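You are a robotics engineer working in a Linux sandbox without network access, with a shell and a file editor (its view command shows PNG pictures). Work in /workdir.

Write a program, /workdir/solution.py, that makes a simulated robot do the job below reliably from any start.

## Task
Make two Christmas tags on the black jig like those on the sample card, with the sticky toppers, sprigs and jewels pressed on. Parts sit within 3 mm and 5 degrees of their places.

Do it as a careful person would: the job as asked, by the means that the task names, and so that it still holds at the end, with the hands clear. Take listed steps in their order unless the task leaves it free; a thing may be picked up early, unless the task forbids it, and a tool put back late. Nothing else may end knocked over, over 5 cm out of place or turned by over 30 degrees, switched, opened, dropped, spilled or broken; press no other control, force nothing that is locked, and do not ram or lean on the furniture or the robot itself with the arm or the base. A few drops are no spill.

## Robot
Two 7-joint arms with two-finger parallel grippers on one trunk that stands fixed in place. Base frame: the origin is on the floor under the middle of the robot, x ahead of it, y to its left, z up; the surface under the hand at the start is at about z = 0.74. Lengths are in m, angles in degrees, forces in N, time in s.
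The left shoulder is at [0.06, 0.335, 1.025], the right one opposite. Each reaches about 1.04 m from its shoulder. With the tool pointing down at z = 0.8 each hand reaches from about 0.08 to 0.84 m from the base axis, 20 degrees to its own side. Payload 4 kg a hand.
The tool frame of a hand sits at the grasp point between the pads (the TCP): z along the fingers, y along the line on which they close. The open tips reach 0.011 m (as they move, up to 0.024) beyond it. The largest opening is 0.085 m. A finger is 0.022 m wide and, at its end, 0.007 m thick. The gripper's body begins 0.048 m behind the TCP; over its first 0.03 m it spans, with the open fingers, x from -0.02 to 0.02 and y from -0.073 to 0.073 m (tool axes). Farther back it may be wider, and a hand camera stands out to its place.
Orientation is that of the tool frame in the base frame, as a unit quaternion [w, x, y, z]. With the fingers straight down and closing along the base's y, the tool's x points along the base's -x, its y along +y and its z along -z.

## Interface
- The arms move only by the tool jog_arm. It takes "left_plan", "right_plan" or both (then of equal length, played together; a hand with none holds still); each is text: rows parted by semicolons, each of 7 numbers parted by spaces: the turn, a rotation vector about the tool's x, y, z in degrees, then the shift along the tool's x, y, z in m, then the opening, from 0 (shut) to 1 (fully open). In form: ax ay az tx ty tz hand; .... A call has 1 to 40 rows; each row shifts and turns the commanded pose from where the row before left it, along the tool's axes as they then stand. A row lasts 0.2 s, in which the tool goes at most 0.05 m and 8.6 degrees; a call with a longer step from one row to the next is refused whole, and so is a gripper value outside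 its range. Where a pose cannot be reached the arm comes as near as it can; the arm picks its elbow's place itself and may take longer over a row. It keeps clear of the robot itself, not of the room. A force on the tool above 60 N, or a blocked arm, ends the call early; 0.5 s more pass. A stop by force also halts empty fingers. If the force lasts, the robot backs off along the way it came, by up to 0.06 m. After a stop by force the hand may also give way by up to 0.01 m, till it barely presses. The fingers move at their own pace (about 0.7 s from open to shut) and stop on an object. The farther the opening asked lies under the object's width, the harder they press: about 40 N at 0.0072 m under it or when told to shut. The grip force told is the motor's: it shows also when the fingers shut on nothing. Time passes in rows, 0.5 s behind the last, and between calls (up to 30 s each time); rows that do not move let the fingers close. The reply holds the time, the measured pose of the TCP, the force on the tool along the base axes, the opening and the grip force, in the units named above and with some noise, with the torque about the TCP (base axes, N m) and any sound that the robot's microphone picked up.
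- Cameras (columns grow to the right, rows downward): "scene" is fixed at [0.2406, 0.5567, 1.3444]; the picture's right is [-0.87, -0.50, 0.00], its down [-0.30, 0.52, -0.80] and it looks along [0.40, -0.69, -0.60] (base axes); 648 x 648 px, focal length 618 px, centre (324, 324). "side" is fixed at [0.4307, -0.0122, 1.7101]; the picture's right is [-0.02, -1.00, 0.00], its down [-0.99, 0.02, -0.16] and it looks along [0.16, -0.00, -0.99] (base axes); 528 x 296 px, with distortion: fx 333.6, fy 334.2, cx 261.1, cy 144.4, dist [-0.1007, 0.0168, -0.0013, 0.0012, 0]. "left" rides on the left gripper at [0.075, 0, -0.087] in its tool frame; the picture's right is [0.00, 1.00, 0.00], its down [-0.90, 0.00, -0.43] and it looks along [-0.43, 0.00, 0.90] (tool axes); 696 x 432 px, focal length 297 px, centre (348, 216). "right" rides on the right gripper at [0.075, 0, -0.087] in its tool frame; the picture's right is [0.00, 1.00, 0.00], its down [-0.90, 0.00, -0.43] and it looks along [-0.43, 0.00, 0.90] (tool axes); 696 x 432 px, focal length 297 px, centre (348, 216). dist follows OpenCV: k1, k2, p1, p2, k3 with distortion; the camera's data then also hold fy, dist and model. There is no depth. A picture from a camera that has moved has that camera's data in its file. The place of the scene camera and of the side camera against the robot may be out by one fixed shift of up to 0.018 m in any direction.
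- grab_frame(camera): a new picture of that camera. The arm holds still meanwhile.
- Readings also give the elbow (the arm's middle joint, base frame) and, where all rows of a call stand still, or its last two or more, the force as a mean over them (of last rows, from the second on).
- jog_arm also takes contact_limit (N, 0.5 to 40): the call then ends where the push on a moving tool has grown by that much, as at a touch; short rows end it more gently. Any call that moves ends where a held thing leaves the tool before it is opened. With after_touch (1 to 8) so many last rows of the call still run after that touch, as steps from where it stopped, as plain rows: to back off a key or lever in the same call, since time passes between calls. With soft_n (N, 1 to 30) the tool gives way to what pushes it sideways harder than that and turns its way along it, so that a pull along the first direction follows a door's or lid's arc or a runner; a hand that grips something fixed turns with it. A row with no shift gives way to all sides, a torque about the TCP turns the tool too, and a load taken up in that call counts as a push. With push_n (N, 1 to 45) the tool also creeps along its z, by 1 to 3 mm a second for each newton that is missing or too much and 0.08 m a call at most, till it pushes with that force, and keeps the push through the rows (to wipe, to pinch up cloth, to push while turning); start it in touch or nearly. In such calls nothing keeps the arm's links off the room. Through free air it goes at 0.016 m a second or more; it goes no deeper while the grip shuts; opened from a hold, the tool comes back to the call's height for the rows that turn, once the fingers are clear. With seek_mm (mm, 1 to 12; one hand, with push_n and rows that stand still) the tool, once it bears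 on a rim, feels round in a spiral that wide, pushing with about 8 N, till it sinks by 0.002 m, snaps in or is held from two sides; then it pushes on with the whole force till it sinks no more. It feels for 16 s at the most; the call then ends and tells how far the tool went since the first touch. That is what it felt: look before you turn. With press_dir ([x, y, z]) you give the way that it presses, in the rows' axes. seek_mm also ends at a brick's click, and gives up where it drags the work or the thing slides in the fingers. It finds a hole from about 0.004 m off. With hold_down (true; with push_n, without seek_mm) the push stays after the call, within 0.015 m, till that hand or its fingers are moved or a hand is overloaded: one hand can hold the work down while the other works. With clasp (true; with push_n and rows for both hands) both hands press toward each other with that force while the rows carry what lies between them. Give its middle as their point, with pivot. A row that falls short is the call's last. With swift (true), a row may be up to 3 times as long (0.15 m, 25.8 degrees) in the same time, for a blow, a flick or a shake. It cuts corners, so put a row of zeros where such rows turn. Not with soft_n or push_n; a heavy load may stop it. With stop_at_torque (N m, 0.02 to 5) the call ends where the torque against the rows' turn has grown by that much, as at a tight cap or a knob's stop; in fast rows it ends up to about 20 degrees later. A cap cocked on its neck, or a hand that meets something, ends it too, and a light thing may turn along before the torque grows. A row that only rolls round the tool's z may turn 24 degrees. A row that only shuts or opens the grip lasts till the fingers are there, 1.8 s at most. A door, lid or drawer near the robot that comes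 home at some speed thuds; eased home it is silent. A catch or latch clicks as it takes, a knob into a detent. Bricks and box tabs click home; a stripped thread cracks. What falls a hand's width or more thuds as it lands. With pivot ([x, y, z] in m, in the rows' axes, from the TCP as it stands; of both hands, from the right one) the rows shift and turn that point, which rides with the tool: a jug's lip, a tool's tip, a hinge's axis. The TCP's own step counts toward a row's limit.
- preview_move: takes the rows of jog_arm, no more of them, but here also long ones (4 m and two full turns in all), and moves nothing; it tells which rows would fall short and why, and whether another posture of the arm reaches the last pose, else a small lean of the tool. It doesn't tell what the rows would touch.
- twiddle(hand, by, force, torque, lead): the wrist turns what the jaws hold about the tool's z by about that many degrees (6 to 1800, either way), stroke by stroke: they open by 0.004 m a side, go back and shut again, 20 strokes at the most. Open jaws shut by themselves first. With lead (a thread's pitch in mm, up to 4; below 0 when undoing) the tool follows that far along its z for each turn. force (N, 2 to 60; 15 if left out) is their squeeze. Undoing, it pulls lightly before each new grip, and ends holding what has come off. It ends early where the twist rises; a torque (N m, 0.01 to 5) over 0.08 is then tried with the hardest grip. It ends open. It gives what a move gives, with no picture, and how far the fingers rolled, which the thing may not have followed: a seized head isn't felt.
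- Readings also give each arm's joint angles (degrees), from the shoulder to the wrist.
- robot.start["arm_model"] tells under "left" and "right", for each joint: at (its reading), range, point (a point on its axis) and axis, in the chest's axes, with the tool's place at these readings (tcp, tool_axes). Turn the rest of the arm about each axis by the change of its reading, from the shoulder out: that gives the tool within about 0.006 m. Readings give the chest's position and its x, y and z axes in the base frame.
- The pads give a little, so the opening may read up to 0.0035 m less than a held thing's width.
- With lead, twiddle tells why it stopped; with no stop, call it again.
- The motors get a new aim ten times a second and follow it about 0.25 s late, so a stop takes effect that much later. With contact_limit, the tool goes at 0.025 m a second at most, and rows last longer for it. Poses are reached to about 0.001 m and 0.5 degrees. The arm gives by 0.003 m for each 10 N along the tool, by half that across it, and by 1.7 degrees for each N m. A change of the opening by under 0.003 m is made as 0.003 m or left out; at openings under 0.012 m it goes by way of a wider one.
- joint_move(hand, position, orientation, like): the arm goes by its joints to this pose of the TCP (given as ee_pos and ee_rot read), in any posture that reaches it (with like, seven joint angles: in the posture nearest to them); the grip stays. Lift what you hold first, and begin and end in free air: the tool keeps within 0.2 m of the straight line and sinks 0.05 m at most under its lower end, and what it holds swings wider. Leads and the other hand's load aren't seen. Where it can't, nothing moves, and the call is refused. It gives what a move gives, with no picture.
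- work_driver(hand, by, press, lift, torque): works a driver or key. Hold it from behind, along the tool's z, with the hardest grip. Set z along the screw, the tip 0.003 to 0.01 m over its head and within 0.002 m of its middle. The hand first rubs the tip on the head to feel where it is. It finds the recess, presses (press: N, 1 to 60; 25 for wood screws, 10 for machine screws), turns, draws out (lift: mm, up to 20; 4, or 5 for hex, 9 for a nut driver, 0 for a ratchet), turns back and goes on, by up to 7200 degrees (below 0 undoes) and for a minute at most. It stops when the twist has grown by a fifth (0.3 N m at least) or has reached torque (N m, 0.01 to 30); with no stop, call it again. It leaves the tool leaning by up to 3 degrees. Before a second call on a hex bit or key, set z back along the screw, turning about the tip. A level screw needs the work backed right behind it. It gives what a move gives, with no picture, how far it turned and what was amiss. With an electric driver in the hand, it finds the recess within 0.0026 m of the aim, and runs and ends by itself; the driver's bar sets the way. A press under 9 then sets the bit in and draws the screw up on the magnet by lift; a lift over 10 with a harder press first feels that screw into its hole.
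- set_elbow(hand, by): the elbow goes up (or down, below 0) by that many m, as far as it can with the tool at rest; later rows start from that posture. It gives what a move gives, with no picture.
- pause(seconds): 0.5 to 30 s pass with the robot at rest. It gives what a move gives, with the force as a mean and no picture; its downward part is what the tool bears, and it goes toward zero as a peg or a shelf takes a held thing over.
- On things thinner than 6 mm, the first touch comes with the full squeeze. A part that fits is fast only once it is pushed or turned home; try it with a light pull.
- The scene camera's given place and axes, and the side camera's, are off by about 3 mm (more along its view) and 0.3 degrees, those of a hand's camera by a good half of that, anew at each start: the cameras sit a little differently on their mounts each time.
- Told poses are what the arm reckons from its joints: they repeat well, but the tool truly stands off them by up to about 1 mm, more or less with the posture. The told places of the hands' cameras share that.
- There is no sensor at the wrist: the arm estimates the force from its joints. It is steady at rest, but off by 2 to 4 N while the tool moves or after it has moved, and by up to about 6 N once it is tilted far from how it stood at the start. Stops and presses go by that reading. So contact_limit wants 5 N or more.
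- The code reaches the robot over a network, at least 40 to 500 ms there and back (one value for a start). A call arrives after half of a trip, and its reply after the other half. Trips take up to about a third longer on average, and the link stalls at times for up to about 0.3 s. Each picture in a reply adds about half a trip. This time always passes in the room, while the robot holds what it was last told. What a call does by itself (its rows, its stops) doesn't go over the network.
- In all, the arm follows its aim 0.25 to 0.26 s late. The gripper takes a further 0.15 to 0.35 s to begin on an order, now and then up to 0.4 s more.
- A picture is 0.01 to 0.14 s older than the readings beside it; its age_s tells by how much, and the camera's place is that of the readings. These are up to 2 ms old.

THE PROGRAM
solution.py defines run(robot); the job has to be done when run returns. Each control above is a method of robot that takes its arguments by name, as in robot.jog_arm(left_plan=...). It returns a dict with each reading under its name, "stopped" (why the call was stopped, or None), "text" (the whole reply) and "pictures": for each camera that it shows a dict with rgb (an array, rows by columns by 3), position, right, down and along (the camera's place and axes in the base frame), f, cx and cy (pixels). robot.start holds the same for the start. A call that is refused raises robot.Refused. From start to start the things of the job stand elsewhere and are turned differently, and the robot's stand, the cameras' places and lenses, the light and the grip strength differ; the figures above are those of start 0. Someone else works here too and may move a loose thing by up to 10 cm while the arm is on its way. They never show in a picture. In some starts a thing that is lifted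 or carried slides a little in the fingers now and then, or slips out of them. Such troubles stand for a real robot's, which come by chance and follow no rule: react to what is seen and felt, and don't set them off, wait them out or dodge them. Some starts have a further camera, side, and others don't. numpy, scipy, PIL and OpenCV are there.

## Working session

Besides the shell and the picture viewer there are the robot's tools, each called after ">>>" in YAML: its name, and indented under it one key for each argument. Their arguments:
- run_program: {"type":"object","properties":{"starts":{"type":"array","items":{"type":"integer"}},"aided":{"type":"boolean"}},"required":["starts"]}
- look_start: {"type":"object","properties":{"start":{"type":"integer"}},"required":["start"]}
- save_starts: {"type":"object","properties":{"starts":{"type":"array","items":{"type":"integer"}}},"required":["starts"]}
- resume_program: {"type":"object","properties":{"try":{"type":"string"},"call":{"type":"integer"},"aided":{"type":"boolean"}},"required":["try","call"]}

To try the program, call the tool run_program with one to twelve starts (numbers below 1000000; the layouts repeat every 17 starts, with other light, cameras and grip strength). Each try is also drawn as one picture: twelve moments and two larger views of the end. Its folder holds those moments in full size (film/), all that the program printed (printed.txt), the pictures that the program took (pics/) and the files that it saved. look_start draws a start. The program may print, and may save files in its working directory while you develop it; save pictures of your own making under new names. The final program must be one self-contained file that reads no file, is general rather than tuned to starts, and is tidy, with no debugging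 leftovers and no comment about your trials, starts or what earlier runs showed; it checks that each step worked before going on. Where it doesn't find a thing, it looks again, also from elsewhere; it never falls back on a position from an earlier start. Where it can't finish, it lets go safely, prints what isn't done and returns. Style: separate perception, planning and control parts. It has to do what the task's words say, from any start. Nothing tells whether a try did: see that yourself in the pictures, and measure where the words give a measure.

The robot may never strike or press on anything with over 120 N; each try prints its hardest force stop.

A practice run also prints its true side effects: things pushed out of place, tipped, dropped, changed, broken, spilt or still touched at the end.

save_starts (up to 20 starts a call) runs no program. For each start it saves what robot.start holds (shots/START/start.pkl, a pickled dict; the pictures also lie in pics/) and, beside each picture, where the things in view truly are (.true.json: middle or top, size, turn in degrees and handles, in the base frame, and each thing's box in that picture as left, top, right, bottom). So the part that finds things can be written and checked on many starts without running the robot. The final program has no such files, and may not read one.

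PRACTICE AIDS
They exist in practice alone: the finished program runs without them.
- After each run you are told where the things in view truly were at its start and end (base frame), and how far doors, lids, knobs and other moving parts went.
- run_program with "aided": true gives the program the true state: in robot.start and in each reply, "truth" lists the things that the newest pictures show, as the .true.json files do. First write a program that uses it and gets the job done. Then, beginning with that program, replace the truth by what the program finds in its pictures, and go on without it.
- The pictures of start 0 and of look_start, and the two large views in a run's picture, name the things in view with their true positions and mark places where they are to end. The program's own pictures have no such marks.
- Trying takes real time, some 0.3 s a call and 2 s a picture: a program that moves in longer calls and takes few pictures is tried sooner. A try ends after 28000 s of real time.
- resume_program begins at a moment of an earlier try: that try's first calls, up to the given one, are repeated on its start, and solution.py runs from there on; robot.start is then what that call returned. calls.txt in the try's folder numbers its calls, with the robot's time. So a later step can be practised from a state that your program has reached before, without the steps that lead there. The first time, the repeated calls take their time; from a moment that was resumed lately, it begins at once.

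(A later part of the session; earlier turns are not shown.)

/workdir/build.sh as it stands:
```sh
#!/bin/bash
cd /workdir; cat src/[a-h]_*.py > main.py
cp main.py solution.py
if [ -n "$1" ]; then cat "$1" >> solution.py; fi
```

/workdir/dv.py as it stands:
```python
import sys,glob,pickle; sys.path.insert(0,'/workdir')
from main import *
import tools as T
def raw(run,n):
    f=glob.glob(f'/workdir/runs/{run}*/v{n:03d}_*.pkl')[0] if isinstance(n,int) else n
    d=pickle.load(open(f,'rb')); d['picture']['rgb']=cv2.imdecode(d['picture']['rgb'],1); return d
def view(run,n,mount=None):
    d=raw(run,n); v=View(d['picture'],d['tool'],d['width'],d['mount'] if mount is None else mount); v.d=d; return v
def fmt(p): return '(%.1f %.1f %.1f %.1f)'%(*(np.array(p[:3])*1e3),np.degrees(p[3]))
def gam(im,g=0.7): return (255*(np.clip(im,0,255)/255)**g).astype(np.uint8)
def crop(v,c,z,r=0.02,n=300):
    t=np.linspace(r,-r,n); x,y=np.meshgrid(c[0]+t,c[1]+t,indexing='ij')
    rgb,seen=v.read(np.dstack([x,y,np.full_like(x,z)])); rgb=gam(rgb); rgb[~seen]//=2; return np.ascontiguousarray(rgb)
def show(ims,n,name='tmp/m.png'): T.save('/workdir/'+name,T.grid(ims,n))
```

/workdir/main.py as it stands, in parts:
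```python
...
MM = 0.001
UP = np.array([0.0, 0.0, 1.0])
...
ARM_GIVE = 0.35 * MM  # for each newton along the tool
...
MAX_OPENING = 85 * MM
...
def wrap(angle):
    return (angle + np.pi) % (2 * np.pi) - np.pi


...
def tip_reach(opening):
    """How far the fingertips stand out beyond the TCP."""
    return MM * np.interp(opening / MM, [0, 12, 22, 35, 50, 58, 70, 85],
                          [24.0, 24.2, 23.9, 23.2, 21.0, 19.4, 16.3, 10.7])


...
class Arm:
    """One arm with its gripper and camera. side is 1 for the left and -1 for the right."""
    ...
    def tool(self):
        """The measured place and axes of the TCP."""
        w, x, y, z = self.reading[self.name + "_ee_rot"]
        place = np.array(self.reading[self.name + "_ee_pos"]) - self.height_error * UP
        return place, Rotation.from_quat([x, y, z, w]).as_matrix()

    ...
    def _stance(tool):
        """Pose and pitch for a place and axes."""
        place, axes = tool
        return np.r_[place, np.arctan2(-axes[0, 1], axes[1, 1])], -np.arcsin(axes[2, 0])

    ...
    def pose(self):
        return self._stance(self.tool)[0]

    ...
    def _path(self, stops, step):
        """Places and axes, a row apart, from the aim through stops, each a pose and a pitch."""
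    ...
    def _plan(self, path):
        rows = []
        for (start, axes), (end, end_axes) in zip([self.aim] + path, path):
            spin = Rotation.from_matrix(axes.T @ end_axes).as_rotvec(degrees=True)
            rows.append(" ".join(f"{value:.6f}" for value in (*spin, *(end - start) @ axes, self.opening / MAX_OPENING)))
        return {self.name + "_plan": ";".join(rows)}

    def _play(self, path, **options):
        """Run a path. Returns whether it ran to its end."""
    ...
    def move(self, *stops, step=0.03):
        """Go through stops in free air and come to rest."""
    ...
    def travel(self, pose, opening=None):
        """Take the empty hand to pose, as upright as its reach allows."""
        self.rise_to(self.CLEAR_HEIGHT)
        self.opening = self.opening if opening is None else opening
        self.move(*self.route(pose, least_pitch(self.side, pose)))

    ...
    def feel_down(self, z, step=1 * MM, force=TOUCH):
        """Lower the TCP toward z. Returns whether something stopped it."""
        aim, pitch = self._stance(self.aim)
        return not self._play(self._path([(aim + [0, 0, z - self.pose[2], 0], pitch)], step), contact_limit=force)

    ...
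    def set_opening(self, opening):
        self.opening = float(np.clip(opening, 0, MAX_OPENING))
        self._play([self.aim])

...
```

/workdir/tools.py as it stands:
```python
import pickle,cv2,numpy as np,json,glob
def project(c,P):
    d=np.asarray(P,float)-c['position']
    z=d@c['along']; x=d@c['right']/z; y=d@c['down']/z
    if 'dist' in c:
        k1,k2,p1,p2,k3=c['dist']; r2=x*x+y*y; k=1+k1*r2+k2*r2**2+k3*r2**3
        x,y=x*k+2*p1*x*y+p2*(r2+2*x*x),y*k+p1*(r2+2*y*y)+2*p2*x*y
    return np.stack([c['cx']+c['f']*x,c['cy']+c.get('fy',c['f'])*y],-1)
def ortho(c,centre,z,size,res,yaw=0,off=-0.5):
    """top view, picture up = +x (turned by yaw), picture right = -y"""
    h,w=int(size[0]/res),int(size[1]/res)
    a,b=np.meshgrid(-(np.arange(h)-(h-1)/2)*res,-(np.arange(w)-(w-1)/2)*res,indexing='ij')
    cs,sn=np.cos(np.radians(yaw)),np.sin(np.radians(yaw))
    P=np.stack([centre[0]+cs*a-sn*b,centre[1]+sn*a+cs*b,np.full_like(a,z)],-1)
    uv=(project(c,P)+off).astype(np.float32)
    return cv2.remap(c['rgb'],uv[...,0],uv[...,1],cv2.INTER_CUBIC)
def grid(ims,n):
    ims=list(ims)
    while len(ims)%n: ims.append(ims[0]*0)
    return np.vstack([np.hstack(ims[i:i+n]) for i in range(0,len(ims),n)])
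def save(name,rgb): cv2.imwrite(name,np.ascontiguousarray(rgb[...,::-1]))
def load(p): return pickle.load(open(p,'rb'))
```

View /workdir/tmp/m.png

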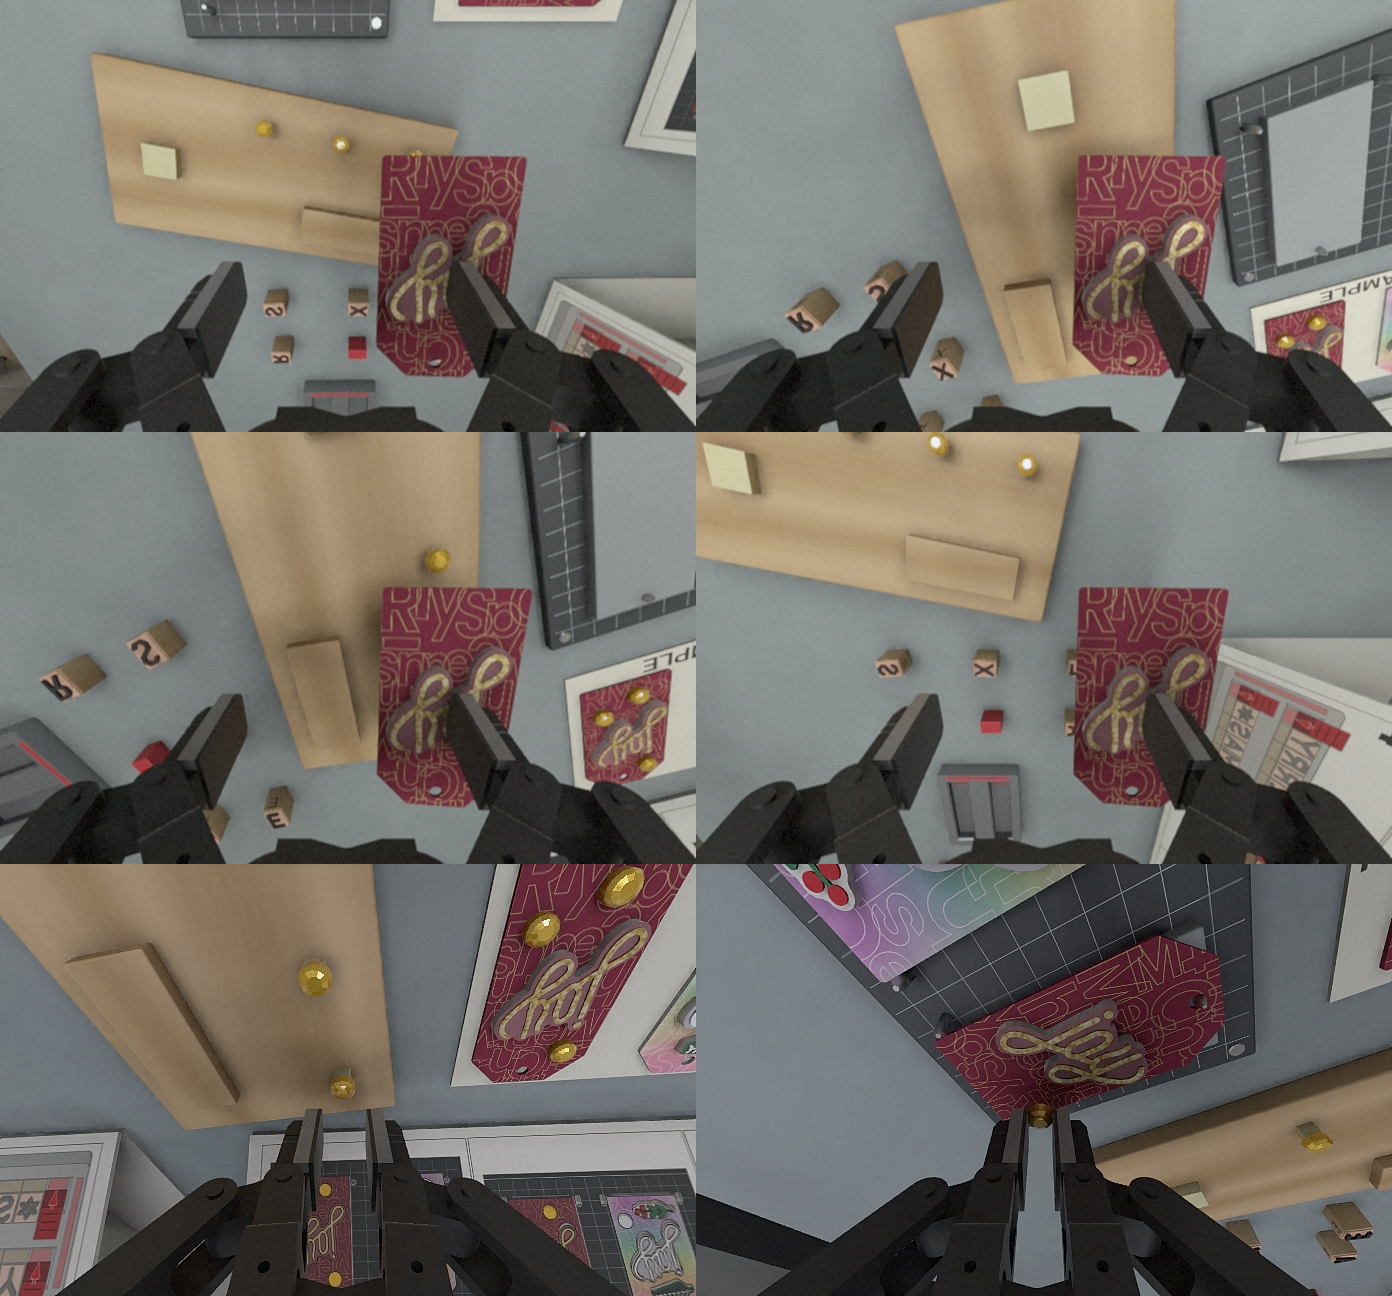

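```bash
cd /workdir && cat > tmp/c6.py <<'E'
from dv import *
for n in (29,48,49,50,51,58):
    d=raw('009_start4',n); P,R=d['tool']
    for t in d['truth']:
        if 'gold joy' in t['name']:
            print(n,d['width'],((np.array(t['centre'])-P)@R*1e3).round(1),t['foot_top_z'],t['yaw'],t['tilt'],P.round(4), tip_reach(d['width']))
print(t)
d=raw('009_start4',49); im=gam(d['picture']['rgb'],0.6)[180:350,360:530]
d2=raw('009_start4',29); im2=gam(d2['picture']['rgb'],0.6)[80:250,260:430]
show([cv2.resize(i,None,fx=5,fy=5,interpolation=cv2.INTER_CUBIC) for i in (im,im2)],2)
E
./py tmp/c6.py; awk '$2>212 && $2<240' runs/009_start4/log.txt | cut -c1-170
```

```text
29 0.0851 [30.3 -1.2 64.9] [0.758, 0.763] -90.0 0 [ 0.6027 -0.1669  0.8247] 0.0107
48 0.0851 [ 0.6 42.3 15.4] [0.865, 0.882] 180.0 12 [ 0.6136 -0.3144  0.8892] 0.0107
49 0.0851 [ 0.4 42.6 15.2] [0.802, 0.819] -111.0 11 [ 0.5345 -0.3217  0.8262] 0.0107
50 0.0851 [ 0.7 43.1 15.3] [0.802, 0.82] -111.0 11 [ 0.5886 -0.3332  0.8264] 0.0107
51 0.0851 [ 0.6 43.2 15.8] [0.865, 0.883] -179.0 11 [ 0.6738 -0.3946  0.8898] 0.0107
58 0.0851 [ 0.6 43.1 15.9] [0.801, 0.82] -110.0 12 [ 0.5345 -0.3213  0.8258] 0.0107
{'name': 'letter e block', 'centre': [0.705, -0.44, 0.752], 'size': [0.016, 0.02, 0.025], 'yaw': -95.0, 'tilt': 0, 'foot_top_z': [0.74, 0.765]}
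109 212.2 right 2 {} [0.5816, -0.1707, 0.7833] F [-0.4, 0.8, 0.7] w 0.0409 16.8 j [-1.6, 53.7, -34.2, 83.4, 34.4, 53.5, 135.8] 
110 213.3 right 2 {} [0.5814, -0.1719, 0.7846] F [-0.5, 1.2, -0.2] w 0.0409 17.2 j [-1.8, 53.5, -34.2, 83.6, 34.4, 53.6, 135.8] 
111 215.5 right 10 {'contact_limit': 6.0} [0.5809, -0.1715, 0.781] F [-0.7, -0.1, -0.2] w 0.0409 17.0 j [-1.7, 53.8, -34.1, 83.8, 34.6, 53.1, 135.6] stopped in row 8 (rig
112 217.1 right 1 {} [0.5809, -0.1714, 0.7809] F [-0.7, -0.1, -0.3] w 0.0445 0.0 j [-1.7, 53.8, -34.1, 83.8, 34.6, 53.1, 135.6] 
113 218.5 right 4 {} [0.5812, -0.171, 0.8247] F [-1.4, 0.7, -1.9] w 0.0445 0.1 j [-2.8, 50.5, -36.3, 81.7, 32.1, 58.6, 137.6] 
114 220.4 right 2 {} [0.6027, -0.1669, 0.8246] F [-2.0, 0.7, -0.5] w 0.0851 0.0 j [-2.0, 52.9, -36.7, 76.2, 32.5, 61.6, 141.0] 
116 222.5 right 4 {} [0.5727, -0.1664, 0.7934] F [-2.2, 1.6, 1.3] w 0.0 22.3 j [-2.2, 52.5, -35.6, 84.6, 34.2, 54.1, 137.0] 
117 224.7 right 7 {'contact_limit': 6.0} [0.5729, -0.1666, 0.7866] F [-1.6, 1.5, 1.3] w 0.0 18.5 j [-2.0, 53.1, -35.3, 84.8, 34.6, 53.4, 136.8] stopped in row 7 (right ha
118 227.3 right 10 {'push_n': 18.0} [0.5731, -0.1665, 0.7864] F [-7.1, -0.9, 18.7] w 0.0 19.2 j [-1.9, 53.2, -35.2, 84.8, 34.7, 53.3, 136.7] 
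119 228.8 right 4 {} [0.5732, -0.167, 0.8018] F [-0.7, 0.3, -2.3] w 0.0 22.4 j [-2.0, 52.0, -35.9, 83.8, 33.9, 55.8, 137.2] 
120 230.1 right 3 {} [0.5723, -0.1668, 0.8244] F [-1.5, 0.8, -0.8] w 0.0 22.6 j [-2.9, 50.0, -37.2, 83.4, 32.7, 57.8, 138.2] 
121 233.2 right 12 {} [0.4184, -0.3802, 0.9987] F [0.0, 0.2, 0.2] w 0.0 22.2 j [-39.7, 13.6, -38.6, 103.4, 9.2, 65.8, 138.0] 
122 236.7 left 14 {} [0.6144, 0.0645, 0.8887] F [-0.7, 1.4, 1.9] w 0.0848 0.0 j [9.2, 54.9, -40.6, 59.1, 33.5, 76.2, 45.8] 
```

View /workdir/tmp/m.png

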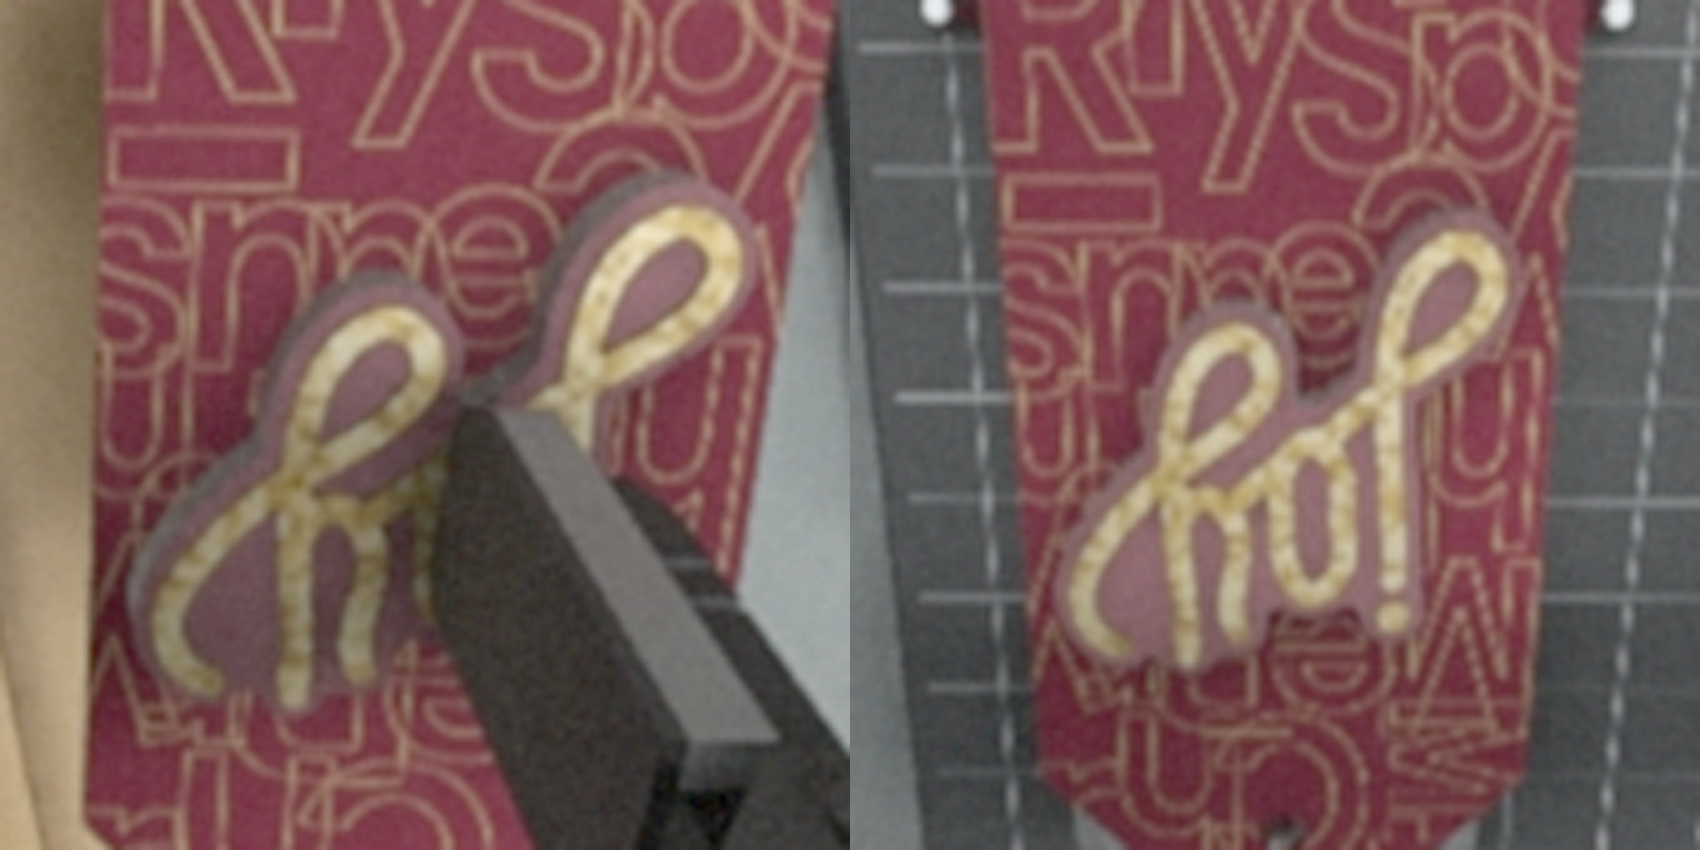

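```bash
cd /workdir && grep -h push_n runs/00[89]*/log.txt | cut -c1-110; sed -n 110,122p runs/009_start4/calls.txt; cat > tmp/c6.py <<'E'
from dv import *
import glob,re
for f in sorted(glob.glob('runs/009_start4/v*.pkl'))[47::12]:
    d=pickle.load(open(f,'rb')); P,R=d['tool']
    for t in d['truth']:
        if 'gold joy' in t['name'] and d['side']<0:
            print(f[-20:],d['width'],((np.array(t['centre'])-P)@R*1e3).round(1),t['tilt'])
E
./py tmp/c6.py
```

```text
112 248.8 right 10 {'push_n': 18.0} [0.5749, -0.0648, 0.786] F [-3.0, -5.4, 18.9] w 0.0 30.0 j [9.3, 57.4, -36
147 313.9 left 10 {'push_n': 18.0} [0.5358, 0.0255, 0.7861] F [-5.7, 1.9, 17.9] w 0.0 30.5 j [14.3, 55.8, -35.
194 401.9 left 10 {'push_n': 18.0} [0.6076, 0.0204, 0.7857] F [-5.2, 3.8, 18.7] w 0.0 29.8 j [16.5, 61.6, -31.
265 535.5 right 10 {'push_n': 18.0} [0.604, -0.052, 0.7873] F [-2.7, -5.1, 17.8] w 0.0 29.6 j [10.6, 60.9, -37
292 585.2 right 10 {'push_n': 18.0} [0.5457, -0.0857, 0.7872] F [-4.1, -4.4, 17.2] w 0.0 29.5 j [6.7, 54.0, -3
327 649.2 right 10 {'push_n': 18.0} [0.5323, -0.0621, 0.7872] F [-3.6, -6.4, 18.0] w 0.0 30.1 j [11.5, 52.7, -
118 219.4 right 10 {'push_n': 18.0} [0.6236, -0.0169, 0.786] F [-7.5, -4.8, 18.9] w 0.0 23.7 j [15.7, 64.5, -3
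149 267.7 left 10 {'push_n': 18.0} [0.5831, 0.0754, 0.7869] F [-3.3, 0.2, 18.2] w 0.0 23.9 j [8.4, 57.3, -35.4
176 309.5 left 10 {'push_n': 18.0} [0.656, 0.0716, 0.787] F [-4.7, 0.8, 18.1] w 0.0 23.5 j [11.3, 64.4, -32.0,
200 348.5 left 10 {'push_n': 18.0} [0.6213, 0.0699, 0.7872] F [-4.7, 3.0, 17.8] w 0.0 23.7 j [10.0, 61.2, -34.
233 398.6 right 10 {'push_n': 18.0} [0.5837, -0.011, 0.7874] F [-6.3, -4.2, 17.6] w 0.0 24.3 j [16.1, 60.3, -3
260 440.9 right 10 {'push_n': 18.0} [0.5965, -0.0338, 0.7874] F [-5.8, -4.8, 17.7] w 0.0 23.9 j [14.8, 59.5, -
287 482.9 right 10 {'push_n': 18.0} [0.6586, -0.002, 0.7866] F [-4.5, -2.2, 18.3] w 0.0 24.2 j [20.3, 68.3, -2
377 672.8 left 10 {'push_n': 18.0} [0.592, 0.0508, 0.7885] F [-4.6, 2.4, 17.8] w 0.0 23.4 j [11.4, 59.4, -35.8
213 467.8 left 10 {'push_n': 18.0} [0.5347, -0.0247, 0.7868] F [-4.6, 5.0, 18.5] w 0.0 33.5 j [20.4, 58.2, -34
241 520.1 left 10 {'push_n': 18.0} [0.6059, -0.027, 0.7867] F [-4.8, 3.3, 17.9] w 0.0 32.7 j [21.5, 64.6, -31.
292 614.8 left 10 {'push_n': 18.0} [0.573, -0.0314, 0.7869] F [-6.7, 6.1, 17.4] w 0.0 33.3 j [21.1, 62.0, -33.
114 214.2 right 10 {'push_n': 18.0} [0.6245, -0.0168, 0.7872] F [-6.1, -3.7, 18.7] w 0.0 13.3 j [16.4, 64.0, -
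145 263.1 left 10 {'push_n': 18.0} [0.5851, 0.0766, 0.7862] F [-7.5, 2.6, 17.2] w 0.0 12.9 j [8.8, 57.4, -34.6
173 306.9 left 10 {'push_n': 18.0} [0.6561, 0.0704, 0.7861] F [-9.8, 3.9, 18.3] w 0.0 12.8 j [12.2, 64.1, -30.
202 351.8 left 10 {'push_n': 18.0} [0.6235, 0.069, 0.7862] F [-8.4, 4.4, 17.0] w 0.0 13.1 j [11.1, 61.1, -32.3
665 1394.7 left 10 {'push_n': 18.0} [0.5955, 0.0508, 0.7877] F [-8.3, 5.1, 17.7] w 0.0 13.0 j [12.6, 59.1, -32
118 227.3 right 10 {'push_n': 18.0} [0.5731, -0.1665, 0.7864] F [-7.1, -0.9, 18.7] w 0.0 19.2 j [-1.9, 53.2, -
148 278.1 left 10 {'push_n': 18.0} [0.5339, -0.0741, 0.7863] F [-5.5, 4.5, 18.3] w 0.0 19.2 j [20.0, 67.1, -52
180 328.8 left 10 {'push_n': 18.0} [0.6051, -0.0793, 0.7862] F [-5.1, 4.0, 17.7] w 0.0 19.3 j [24.0, 72.3, -47
206 374.4 left 10 {'push_n': 18.0} [0.5732, -0.0804, 0.7863] F [-3.1, 2.7, 18.0] w 0.0 18.9 j [22.8, 69.4, -47
110 209.6 s grab_frame
111 211.1 s jog_arm
112 212.2 s jog_arm
113 213.3 s jog_arm
114 215.5 s jog_arm
115 217.1 s jog_arm
116 218.5 s jog_arm
117 220.4 s jog_arm
118 220.6 s grab_frame
119 222.5 s jog_arm
120 224.7 s jog_arm
121 227.3 s jog_arm
122 228.8 s jog_arm
4/v048_sightings.pkl 0.0851 [ 0.6 42.3 15.4] 12
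t4/v060_approach.pkl 0.0851 [ 0.7 42.1 14.7] 13
t4/v108_approach.pkl 0.0851 [-0.  42.3 15.6] 12
t4/v132_approach.pkl 0.0193 [-0.4  7.4 28.6] 17
t4/v156_approach.pkl 0.0851 [-1.7 39.7 16. ] 19
4/v168_sightings.pkl 0.0851 [-1.3 39.9 16.5] 19
t4/v180_approach.pkl 0.0851 [-2.5 39.2 16.6] 19
t4/v192_approach.pkl 0.0851 [-3.  38.4 16.6] 20
4/v216_sightings.pkl 0.0851 [-3.3 39.  16.2] 18
t4/v228_approach.pkl 0.0851 [-3.2 37.4 16.3] 17
t4/v252_approach.pkl 0.0851 [-2.3 37.9 16.1] 17
4/v276_sightings.pkl 0.0851 [-1.3 39.  16.2] 16
t4/v288_approach.pkl 0.0193 [-1.2  6.  29.7] 13
t4/v300_approach.pkl 0.0848 [-2.  39.3 16. ] 19
t4/v324_approach.pkl 0.0851 [-3.  39.3 16.6] 20
t4/v336_approach.pkl 0.0848 [-4.2 38.5 17.2] 20
t4/v348_approach.pkl 0.0851 [-3.8 37.3 16.8] 19
t4/v360_approach.pkl 0.0851 [-3.6 37.6 16.3] 17
```

```bash
cd /workdir && cat > tmp/x1.py <<'E'

def _f(p): return '(%.1f %.1f %.1f %.1f)' % (*(np.array(p[:3]) * 1e3), np.degrees(wrap(p[3])))
def run(robot):
    robot.start = dict(robot.start)
    arm = Arm.__new__(Arm); arm.robot=robot; arm.side=-1; arm.name='right'; arm.height_error=0.0; arm.mount_error=np.zeros(3); arm.opening=MAX_OPENING; arm.held_width=None
    arm.reading = robot.pause(seconds=0.5); arm.aim = arm.tool
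    def truth():
        r = robot.grab_frame(camera='right')
        return {t['name']: t for t in r['truth']}
    def state():
        t = truth(); a = t.get('gold joy topper'); 
        return (a['centre'], a['foot_top_z'], a['tilt'], a['yaw']) if a else None
    print(state())
    for k,(dx,dy,yaw,force) in enumerate([(0,0,0,18),(0,0,0,18),(.5,0,0,18),(-.5,0,0,18),(0,.5,0,18),(0,-.5,0,18),(1,0,0,18),(-1,0,0,18),(0,1,0,18),(0,-1,0,18),(2,0,0,18),(-2,0,0,18),(0,2,0,18),(0,-2,0,18),(0,0,0,30),(1,1,0,30),(-1,-1,0,30),(0,0,-45,30),(0,0,-90,30)]):
        tcp = np.array([.5727+dx*MM,-.1665+dy*MM,.7872,np.radians(yaw)])
        arm.opening=0
        if k==0: arm.travel(tcp+[0,0,.006,0],0)
        else: arm.move((tcp+[0,0,.006,0],0))
        arm.feel_down(tcp[2]-.006,step=.002); z0=arm.pose.copy()
        arm.reading = robot.jog_arm(**arm._plan([arm.aim]*10), push_n=force)
        F=arm.reading['right_wrist_force']; z1=arm.pose.copy()
        arm.aim=(arm.tool[0]-F[2]*ARM_GIVE*UP,arm.aim[1])
        arm._play(arm._path([(np.r_[z1[:2],z1[2]+.004,z1[3]],0)]*2,.004)); arm.aim=arm.tool
        s=state()
        print(k,dx,dy,yaw,force,_f(z0),_f(z1),F,'z now %.1f'%(arm.pose[2]*1e3),s)
        if s and s[1][1]>.7645:
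            print('STUCK'); 
            r=robot.grab_frame(camera='right'); break
E
./build.sh tmp/x1.py
```

```text
(no output)
```

>>> resume_program:
  try: "009_start4"
  call: 117
  aided: true

```text
start 4: the program ran to its end; ended at 365 s after 97 calls; force stops 0; side effects: joy gold is still touched; picture: runs/010_start4/film.png
truly, at the start (base frame, m): thick rainbow tag middle [0.675, 0.081, 0.763], turned -93.0 degrees; white joy topper middle [0.523, 0.055, 0.765], turned -93.0 degrees; fir sprig middle [0.706, 0.008, 0.765], turned -93.0 degrees; berry sprig middle [0.652, 0.01, 0.765], turned -93.0 degrees; silver jewel middle [0.597, 0.012, 0.765], turned -93.0 degrees; thick burgundy tag middle [0.615, -0.358, 0.763], turned -101.0 degrees; gold joy topper middle [0.475, -0.296, 0.765], turned -101.0 degrees; gold jewel middle [0.664, -0.293, 0.765], turned -101.0 degrees; gold jewel middle [0.61, -0.282, 0.765], turned -101.0 degrees; gold jewel middle [0.556, -0.271, 0.765], turned -101.0 degrees; rainbow trimmings board middle [0.608, 0.051, 0.751], turned -93.0 degrees; red album page middle [0.559, 0.23, 0.757], turned -90.0 degrees; gold album cover middle [0.645, 0.23, 0.757], turned -90.0 degrees; page rest middle [0.645, 0.23, 0.748], turned -90.0 degrees; burgundy trimmings board middle [0.558, -0.313, 0.751], turned -101.0 degrees; letter s block middle [0.545, -0.44, 0.752], turned -85.0 degrees
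truly, at the end (base frame, m): thick rainbow tag middle [0.574, -0.082, 0.757], turned -90.0 degrees; white joy topper middle [0.523, 0.055, 0.765], turned -93.0 degrees; fir sprig middle [0.706, 0.008, 0.765], turned -93.0 degrees; berry sprig middle [0.652, 0.01, 0.765], turned -93.0 degrees; silver jewel middle [0.597, 0.012, 0.765], turned -93.0 degrees; thick burgundy tag middle [0.576, -0.167, 0.757], turned -90.0 degrees; gold joy topper middle [0.572, -0.168, 0.76], turned -90.0 degrees; gold jewel middle [0.664, -0.293, 0.765], turned -101.0 degrees; gold jewel middle [0.61, -0.282, 0.765], turned -101.0 degrees; gold jewel middle [0.556, -0.271, 0.765], turned -101.0 degrees; burgundy trimmings board middle [0.558, -0.313, 0.751], turned -101.0 degrees; sample card middle [0.735, -0.125, 0.745], turned -90.0 degrees; rainbow trimmings board middle [0.608, 0.051, 0.751], turned -93.0 degrees; letter s block middle [0.545, -0.44, 0.752], turned -85.0 degrees; letter x block middle [0.625, -0.44, 0.752], turned -93.0 degrees; letter e block middle [0.705, -0.44, 0.752], turned -95.0 degrees
 -0.168, 0.76], [0.758, 0.763], 0, -90.0)
2 0.5 0 0 18 (573.1 -166.9 786.8 -0.3) (573.1 -166.7 786.5 -0.3) [-5.3, -1.3, 18.7] z now 787.4 ([0.57, -0.168, 0.76], [0.758, 0.763], 0, -90.0)
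3 -0.5 0 0 18 (572.2 -166.5 786.7 0.2) (572.5 -166.3 786.5 0.2) [-6.4, -1.6, 18.0] z now 786.8 ([0.571, -0.167, 0.76], [0.758, 0.763], 0, -90.0)
4 0 0.5 0 18 (572.1 -166.1 786.6 0.2) (572.1 -165.9 786.3 0.2) [-4.8, -1.7, 17.1] z now 786.5 ([0.571, -0.167, 0.76], [0.758, 0.763], 0, -90.0)
5 0 -0.5 0 18 (572.4 -166.5 786.8 0.2) (572.4 -166.4 786.6 0.2) [-4.4, -0.3, 18.0] z now 787.5 ([0.571, -0.169, 0.761], [0.758, 0.764], 1, -90.0)
6 1 0 0 18 (574.1 -166.1 789.2 0.2) (574.0 -165.7 786.6 0.1) [-5.8, -2.5, 17.7] z now 787.6 ([0.572, -0.168, 0.76], [0.758, 0.763], 0, -90.0)
7 -1 0 0 18 (571.9 -166.3 786.7 -0.3) (572.2 -166.2 786.5 -0.3) [-5.5, -2.6, 18.2] z now 786.6 ([0.572, -0.168, 0.76], [0.758, 0.763], 0, -90.0)
8 0 1 0 18 (572.6 -165.1 786.6 0.1) (572.9 -165.0 786.4 0.1) [-6.1, -2.2, 17.8] z now 787.0 ([0.572, -0.168, 0.76], [0.758, 0.763], 0, -90.0)
9 0 -1 0 18 (573.3 -167.3 786.6 0.1) (573.5 -167.2 786.3 0.1) [-6.1, -0.6, 17.5] z now 786.5 ([0.572, -0.168, 0.76], [0.758, 0.763], 0, -90.0)
10 2 0 0 18 (574.4 -166.1 786.7 0.1) (574.6 -165.9 786.5 0.1) [-6.1, 0.0, 18.1] z now 787.5 ([0.571, -0.169, 0.76], [0.758, 0.763], 0, -90.0)
11 -2 0 0 18 (570.3 -165.8 786.8 -0.3) (570.7 -165.7 786.6 -0.3) [-5.9, -0.9, 18.2] z now 787.4 ([0.571, -0.169, 0.761], [0.758, 0.764], 1, -90.0)
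12 0 2 0 18 (572.8 -164.7 786.6 0.1) (572.9 -164.6 786.4 0.1) [-8.7, -1.6, 17.8] z now 786.6 ([0.571, -0.168, 0.76], [0.758, 0.763], 0, -90.0)
13 0 -2 0 18 (571.8 -168.7 786.5 0.1) (572.8 -168.2 786.4 0.1) [-6.4, -2.0, 19.3] z now 786.7 ([0.57, -0.168, 0.76], [0.758, 0.763], 0, -90.0)
14 0 0 0 30 (573.1 -166.9 787.0 0.1) (573.3 -166.7 786.6 0.2) [-8.7, -4.6, 30.3] z now 786.9 ([0.571, -0.168, 0.76], [0.758, 0.763], 0, -90.0)
15 1 1 0 30 (573.0 -165.1 786.6 0.1) (573.1 -165.0 786.3 0.1) [-7.4, -5.0, 31.3] z now 786.5 ([0.571, -0.168, 0.76], [0.758, 0.763], 0, -90.0)
16 -1 -1 0 30 (572.1 -167.8 786.9 -0.3) (572.3 -167.6 786.5 -0.3) [-8.0, -4.4, 30.3] z now 786.8 ([0.57, -0.168, 0.76], [0.758, 0.763], 0, -90.0)
17 0 0 -45 30 (572.6 -166.6 786.8 -44.7) (572.9 -166.5 786.5 -44.7) [-9.5, -3.3, 30.2] z now 786.5 ([0.572, -0.167, 0.76], [0.758, 0.763], 0, -90.0)
18 0 0 -90 30 (570.8 -166.8 786.5 -90.0) (571.6 -166.5 786.2 -90.0) [-10.2, -3.3, 29.4] z now 786.5 ([0.572, -0.168, 0.76], [0.758, 0.763], 0, -90.0)
```

```bash
cd /workdir && head -4 runs/010_start4/printed.txt; grep calib runs/009_start4/printed.txt; cat > tmp/x1.py <<'E'

def _f(p): return '(%.1f %.1f %.1f %.1f)' % (*(np.array(p[:3]) * 1e3), np.degrees(wrap(p[3])))
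def run(robot):
    arm = Arm.__new__(Arm); arm.robot=robot; arm.side=-1; arm.name='right'; arm.height_error=0.0; arm.mount_error=np.zeros(3); arm.opening=MAX_OPENING; arm.held_width=None
    arm.reading = robot.pause(seconds=0.5); arm.aim = arm.tool
    def state():
        t = {t['name']: t for t in robot.grab_frame(camera='right')['truth']}; a = t.get('gold joy topper'); b=t.get('thick burgundy tag')
        return (a['centre'][:2], a['foot_top_z'], a['tilt'], b and b['centre'][:2]) if a else None
    def stuck(s): return s and (s[1][1]>.7645 or s[2]>0)
    def go(p):
        for i in range(3):
            a=arm._stance(arm.aim)[0]; e=p-arm.pose
            if abs(e[:3]).max()<.0006: break
            arm._play(arm._path([(a+e,0)]*2,.004))
    cases=[(0,0,0,18)]*4+[(0,-.5,0,18),(-2,0,0,18)]*2+[(0,0,0,10)]*4+[(dx,dy,yaw,25) for dx,dy,yaw in [(4,0,0),(6,0,0),(8,0,0),(4,-3,0),(6,-3,0),(8,-3,0),(4,3,0),(6,3,0),(8,3,0),(4,0,-90),(6,-3,-90),(8,-3,-90),(2,-3,-90),(4,0,-45),(6,-3,-45),(-14,12,0),(-12,-5,0),(12,-14,0)]]
    for k,(dx,dy,yaw,force) in enumerate(cases):
        tcp = np.array([.5727+dx*MM,-.1665+dy*MM,.7872,np.radians(yaw)])
        arm.opening=0
        if k==0: arm.travel(tcp+[0,0,.004,0],0)
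        else: arm.move((tcp+[0,0,.004,0],0))
        arm.feel_down(tcp[2]-.006,step=.002); z0=arm.pose.copy()
        arm.reading = robot.jog_arm(**arm._plan([arm.aim]*10), push_n=force)
        F=arm.reading['right_wrist_force']; z1=arm.pose.copy()
        arm.aim=(arm.tool[0]-F[2]*.0005*UP,arm.aim[1])
        arm._play(arm._path([(z1+[0,0,.002,0],0)]*2,.003)); za=arm.pose[2]
        go(z1+[0,0,.003,0])
        s=state()
        print(k,dx,dy,yaw,force,_f(z1),F,'z %.1f %.1f'%(za*1e3,arm.pose[2]*1e3),s,'STUCK' if stuck(s) else '')
        if stuck(s):
            arm.reading=robot.pause(seconds=3); s=state(); print('   waited',s)
            for o in (.004,.008,.014,.022):
                if not stuck(s): break
                arm.set_opening(o); s=state(); print('   opened',o,arm.width,s,arm.reading['right_wrist_force'])
            if stuck(s): break
            arm.set_opening(0)
E
./build.sh tmp/x1.py
```

```text
([0.572, -0.168, 0.76], [0.758, 0.763], 0, -90.0)
0 0 0 0 18 (572.0 -166.8 786.8 -0.2) (572.3 -166.7 786.5 -0.2) [-4.6, -2.3, 18.7] z now 787.5 ([0.572, -0.168, 0.76], [0.758, 0.763], 0, -90.0)
1 0 0 0 18 (573.9 -166.2 786.6 0.2) (574.0 -166.0 786.4 0.1) [-4.8, -2.9, 18.8] z now 787.4 ([0.572, -0.168, 0.76], [0.758, 0.763], 0, -90.0)
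2 0.5 0 0 18 (573.1 -166.9 786.8 -0.3) (573.1 -166.7 786.5 -0.3) [-5.3, -1.3, 18.7] z now 787.4 ([0.57, -0.168, 0.76], [0.758, 0.763], 0, -90.0)
calib right h -0.1 mount [ 3.9  0.1 -2. ] jig (574.8 -125.0 740.0 -0.1) t 30.7
calib left h -0.2 mount [1.4 0.5 2.6] jig (574.6 -124.8 740.0 0.0) t 67.8
```

>>> resume_program:
  try: "009_start4"
  call: 117
  aided: true

```text
start 4: the program ran to its end; ended at 524 s after 213 calls; force stops 0; side effects: none; picture: runs/011_start4/film.png
truly, at the start (base frame, m): thick rainbow tag middle [0.675, 0.081, 0.763], turned -93.0 degrees; white joy topper middle [0.523, 0.055, 0.765], turned -93.0 degrees; fir sprig middle [0.706, 0.008, 0.765], turned -93.0 degrees; berry sprig middle [0.652, 0.01, 0.765], turned -93.0 degrees; silver jewel middle [0.597, 0.012, 0.765], turned -93.0 degrees; thick burgundy tag middle [0.615, -0.358, 0.763], turned -101.0 degrees; gold joy topper middle [0.475, -0.296, 0.765], turned -101.0 degrees; gold jewel middle [0.664, -0.293, 0.765], turned -101.0 degrees; gold jewel middle [0.61, -0.282, 0.765], turned -101.0 degrees; gold jewel middle [0.556, -0.271, 0.765], turned -101.0 degrees; rainbow trimmings board middle [0.608, 0.051, 0.751], turned -93.0 degrees; red album page middle [0.559, 0.23, 0.757], turned -90.0 degrees; gold album cover middle [0.645, 0.23, 0.757], turned -90.0 degrees; page rest middle [0.645, 0.23, 0.748], turned -90.0 degrees; burgundy trimmings board middle [0.558, -0.313, 0.751], turned -101.0 degrees; letter s block middle [0.545, -0.44, 0.752], turned -85.0 degrees
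truly, at the end (base frame, m): thick rainbow tag middle [0.574, -0.082, 0.757], turned -90.0 degrees; white joy topper middle [0.523, 0.055, 0.765], turned -93.0 degrees; fir sprig middle [0.706, 0.008, 0.765], turned -93.0 degrees; berry sprig middle [0.652, 0.01, 0.765], turned -93.0 degrees; thick burgundy tag middle [0.575, -0.167, 0.757], turned -90.0 degrees; gold joy topper middle [0.571, -0.168, 0.76], turned -90.0 degrees; gold jewel middle [0.664, -0.293, 0.765], turned -101.0 degrees; gold jewel middle [0.61, -0.282, 0.765], turned -101.0 degrees; gold jewel middle [0.556, -0.271, 0.765], turned -101.0 degrees; burgundy trimmings board middle [0.558, -0.313, 0.751], turned -101.0 degrees; sample card middle [0.735, -0.125, 0.745], turned -90.0 degrees; rainbow trimmings board middle [0.608, 0.051, 0.751], turned -93.0 degrees; letter s block middle [0.545, -0.44, 0.752], turned -85.0 degrees; letter x block middle [0.625, -0.44, 0.752], turned -93.0 degrees; letter e block middle [0.705, -0.44, 0.752], turned -95.0 degrees; red album page middle [0.559, 0.23, 0.757], turned -90.0 degrees
 -0.1) [-9.4, -1.8, 25.3] z 786.7 789.6 ([0.571, -0.169], [0.758, 0.763], 0, [0.575, -0.168]) 
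15 4 -3 0 25 (576.7 -169.1 786.1 -0.2) [-8.3, 0.0, 25.2] z 787.7 788.6 ([0.571, -0.169], [0.758, 0.763], 0, [0.575, -0.168]) 
16 6 -3 0 25 (578.6 -170.4 786.2 -0.2) [-8.4, -2.1, 25.8] z 787.7 788.9 ([0.571, -0.169], [0.758, 0.763], 0, [0.575, -0.168]) 
17 8 -3 0 25 (580.7 -168.8 786.4 -0.1) [-6.9, -2.6, 23.7] z 786.8 788.9 ([0.571, -0.169], [0.758, 0.763], 0, [0.575, -0.169]) 
18 4 3 0 25 (576.8 -163.8 786.1 -0.1) [-9.9, -4.4, 25.9] z 787.6 788.9 ([0.571, -0.169], [0.758, 0.763], 0, [0.575, -0.168]) 
19 6 3 0 25 (578.9 -163.6 786.4 0.5) [-9.9, -2.8, 25.0] z 786.7 789.1 ([0.572, -0.169], [0.758, 0.763], 0, [0.576, -0.168]) 
20 8 3 0 25 (580.9 -163.7 786.4 -0.1) [-7.5, -2.0, 23.3] z 786.9 789.8 ([0.572, -0.168], [0.758, 0.767], 4, [0.576, -0.167]) STUCK
   waited ([0.572, -0.168], [0.758, 0.767], 4, [0.576, -0.167])
   opened 0.004 0.004 ([0.572, -0.168], [0.758, 0.763], 0, [0.576, -0.167]) [-1.2, 1.8, -0.8]
21 4 0 -90 25 (576.2 -166.4 786.5 -90.0) [-8.9, -2.6, 25.7] z 787.5 790.0 ([0.572, -0.168], [0.758, 0.763], 0, [0.576, -0.167]) 
22 6 -3 -90 25 (578.4 -169.2 786.4 -90.0) [-8.7, -1.3, 25.6] z 786.7 789.9 ([0.572, -0.168], [0.758, 0.763], 0, [0.576, -0.167]) 
23 8 -3 -90 25 (580.6 -170.1 786.4 -89.8) [-10.1, -4.5, 26.5] z 786.7 789.8 ([0.572, -0.168], [0.758, 0.763], 0, [0.576, -0.167]) 
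24 2 -3 -90 25 (575.3 -169.8 786.4 -90.3) [-7.3, -4.7, 24.7] z 787.4 789.7 ([0.571, -0.168], [0.758, 0.763], 0, [0.575, -0.167]) 
25 4 0 -45 25 (576.9 -165.8 786.4 -44.9) [-8.2, -0.3, 25.1] z 787.8 789.6 ([0.57, -0.168], [0.758, 0.763], 0, [0.574, -0.167]) 
26 6 -3 -45 25 (578.7 -169.0 786.2 -44.8) [-7.5, -2.0, 24.4] z 786.7 789.4 ([0.57, -0.169], [0.758, 0.763], 0, [0.574, -0.168]) 
27 -14 12 0 25 (557.9 -155.3 786.3 -0.1) [-8.5, -4.6, 25.8] z 786.7 789.2 ([0.571, -0.168], [0.758, 0.763], 0, [0.574, -0.168]) 
28 -12 -5 0 25 (561.4 -171.4 786.0 -0.1) [-6.7, -4.2, 24.8] z 787.5 789.0 ([0.57, -0.168], [0.76, 0.765], 0, [0.574, -0.168]) STUCK
   waited ([0.57, -0.168], [0.76, 0.765], 0, [0.574, -0.168])
   opened 0.004 0.004 ([0.57, -0.168], [0.758, 0.763], 0, [0.574, -0.167]) [0.9, -0.3, -0.5]
29 12 -14 0 25 (584.3 -180.7 786.3 -0.0) [-8.9, -3.8, 26.0] z 787.8 788.9 ([0.571, -0.167], [0.759, 0.765], 2, [0.575, -0.167]) STUCK
   waited ([0.571, -0.167], [0.759, 0.765], 1, [0.575, -0.167])
   opened 0.004 0.004 ([0.571, -0.168], [0.758, 0.763], 0, [0.575, -0.167]) [-0.7, 0.6, -0.2]
```

```bash
cd /workdir && cat runs/011_start4/printed.txt | cut -c1-170
```

```text
0 0 0 0 18 (573.1 -166.6 786.3 -0.2) [-7.3, -2.4, 18.1] z 787.6 788.9 ([0.572, -0.168], [0.758, 0.763], 0, [0.576, -0.167]) 
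1 0 0 0 18 (572.2 -166.3 786.3 -0.2) [-6.5, -2.7, 18.2] z 787.6 789.6 ([0.572, -0.168], [0.758, 0.763], 0, [0.576, -0.167]) 
2 0 0 0 18 (572.9 -166.6 786.2 0.3) [-6.3, -2.5, 17.0] z 787.6 788.7 ([0.572, -0.167], [0.76, 0.765], 1, [0.576, -0.167]) STUCK
   waited ([0.572, -0.168], [0.759, 0.765], 1, [0.576, -0.167])
   opened 0.004 0.004 ([0.572, -0.168], [0.758, 0.763], 0, [0.576, -0.167]) [-0.1, -0.2, -0.8]
3 0 0 0 18 (573.2 -166.4 786.6 0.3) [-6.0, -1.9, 18.0] z 786.7 789.2 ([0.571, -0.168], [0.758, 0.763], 0, [0.575, -0.168]) 
4 0 -0.5 0 18 (572.7 -167.0 786.4 -0.3) [-5.8, -1.9, 17.7] z 787.6 790.0 ([0.571, -0.168], [0.758, 0.763], 0, [0.575, -0.167]) 
5 -2 0 0 18 (570.3 -166.1 786.2 0.1) [-4.6, -3.7, 18.2] z 787.6 788.8 ([0.572, -0.168], [0.758, 0.763], 0, [0.576, -0.167]) 
6 0 -0.5 0 18 (572.8 -166.9 786.3 0.1) [-4.7, -0.9, 17.8] z 786.5 789.6 ([0.571, -0.168], [0.758, 0.763], 0, [0.575, -0.168]) 
7 -2 0 0 18 (571.1 -167.2 786.4 -0.3) [-6.4, -2.1, 17.8] z 786.6 789.0 ([0.571, -0.169], [0.758, 0.763], 0, [0.574, -0.168]) 
8 0 0 0 10 (572.0 -166.6 786.5 0.2) [-1.9, -0.3, 9.1] z 789.8 789.8 ([0.571, -0.169], [0.758, 0.763], 0, [0.574, -0.168]) 
9 0 0 0 10 (573.2 -166.5 786.5 0.2) [-3.7, -1.7, 9.2] z 790.1 789.9 ([0.571, -0.169], [0.758, 0.763], 0, [0.574, -0.168]) 
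10 0 0 0 10 (572.8 -166.5 786.8 -0.3) [-3.4, -2.1, 10.0] z 788.7 789.8 ([0.57, -0.169], [0.758, 0.763], 0, [0.574, -0.168]) 
11 0 0 0 10 (572.9 -166.3 786.5 0.1) [-2.9, -0.8, 10.7] z 788.7 789.9 ([0.57, -0.169], [0.758, 0.763], 0, [0.574, -0.168]) 
12 4 0 0 25 (576.8 -166.3 786.3 0.2) [-8.5, -4.1, 26.2] z 787.5 789.0 ([0.57, -0.169], [0.758, 0.763], 0, [0.574, -0.168]) 
13 6 0 0 25 (578.1 -166.2 786.3 0.2) [-8.3, -3.8, 25.2] z 786.7 789.7 ([0.57, -0.169], [0.758, 0.763], 0, [0.574, -0.168]) 
14 8 0 0 25 (580.8 -166.7 786.3 -0.1) [-9.4, -1.8, 25.3] z 786.7 789.6 ([0.571, -0.169], [0.758, 0.763], 0, [0.575, -0.168]) 
15 4 -3 0 25 (576.7 -169.1 786.1 -0.2) [-8.3, 0.0, 25.2] z 787.7 788.6 ([0.571, -0.169], [0.758, 0.763], 0, [0.575, -0.168]) 
16 6 -3 0 25 (578.6 -170.4 786.2 -0.2) [-8.4, -2.1, 25.8] z 787.7 788.9 ([0.571, -0.169], [0.758, 0.763], 0, [0.575, -0.168]) 
17 8 -3 0 25 (580.7 -168.8 786.4 -0.1) [-6.9, -2.6, 23.7] z 786.8 788.9 ([0.571, -0.169], [0.758, 0.763], 0, [0.575, -0.169]) 
18 4 3 0 25 (576.8 -163.8 786.1 -0.1) [-9.9, -4.4, 25.9] z 787.6 788.9 ([0.571, -0.169], [0.758, 0.763], 0, [0.575, -0.168]) 
19 6 3 0 25 (578.9 -163.6 786.4 0.5) [-9.9, -2.8, 25.0] z 786.7 789.1 ([0.572, -0.169], [0.758, 0.763], 0, [0.576, -0.168]) 
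20 8 3 0 25 (580.9 -163.7 786.4 -0.1) [-7.5, -2.0, 23.3] z 786.9 789.8 ([0.572, -0.168], [0.758, 0.767], 4, [0.576, -0.167]) STUCK
   waited ([0.572, -0.168], [0.758, 0.767], 4, [0.576, -0.167])
   opened 0.004 0.004 ([0.572, -0.168], [0.758, 0.763], 0, [0.576, -0.167]) [-1.2, 1.8, -0.8]
21 4 0 -90 25 (576.2 -166.4 786.5 -90.0) [-8.9, -2.6, 25.7] z 787.5 790.0 ([0.572, -0.168], [0.758, 0.763], 0, [0.576, -0.167]) 
22 6 -3 -90 25 (578.4 -169.2 786.4 -90.0) [-8.7, -1.3, 25.6] z 786.7 789.9 ([0.572, -0.168], [0.758, 0.763], 0, [0.576, -0.167]) 
23 8 -3 -90 25 (580.6 -170.1 786.4 -89.8) [-10.1, -4.5, 26.5] z 786.7 789.8 ([0.572, -0.168], [0.758, 0.763], 0, [0.576, -0.167]) 
24 2 -3 -90 25 (575.3 -169.8 786.4 -90.3) [-7.3, -4.7, 24.7] z 787.4 789.7 ([0.571, -0.168], [0.758, 0.763], 0, [0.575, -0.167]) 
25 4 0 -45 25 (576.9 -165.8 786.4 -44.9) [-8.2, -0.3, 25.1] z 787.8 789.6 ([0.57, -0.168], [0.758, 0.763], 0, [0.574, -0.167]) 
26 6 -3 -45 25 (578.7 -169.0 786.2 -44.8) [-7.5, -2.0, 24.4] z 786.7 789.4 ([0.57, -0.169], [0.758, 0.763], 0, [0.574, -0.168]) 
27 -14 12 0 25 (557.9 -155.3 786.3 -0.1) [-8.5, -4.6, 25.8] z 786.7 789.2 ([0.571, -0.168], [0.758, 0.763], 0, [0.574, -0.168]) 
28 -12 -5 0 25 (561.4 -171.4 786.0 -0.1) [-6.7, -4.2, 24.8] z 787.5 789.0 ([0.57, -0.168], [0.76, 0.765], 0, [0.574, -0.168]) STUCK
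   waited ([0.57, -0.168], [0.76, 0.765], 0, [0.574, -0.168])
   opened 0.004 0.004 ([0.57, -0.168], [0.758, 0.763], 0, [0.574, -0.167]) [0.9, -0.3, -0.5]
29 12 -14 0 25 (584.3 -180.7 786.3 -0.0) [-8.9, -3.8, 26.0] z 787.8 788.9 ([0.571, -0.167], [0.759, 0.765], 2, [0.575, -0.167]) STUCK
   waited ([0.571, -0.167], [0.759, 0.765], 1, [0.575, -0.167])
   opened 0.004 0.004 ([0.571, -0.168], [0.758, 0.763], 0, [0.575, -0.167]) [-0.7, 0.6, -0.2]
```

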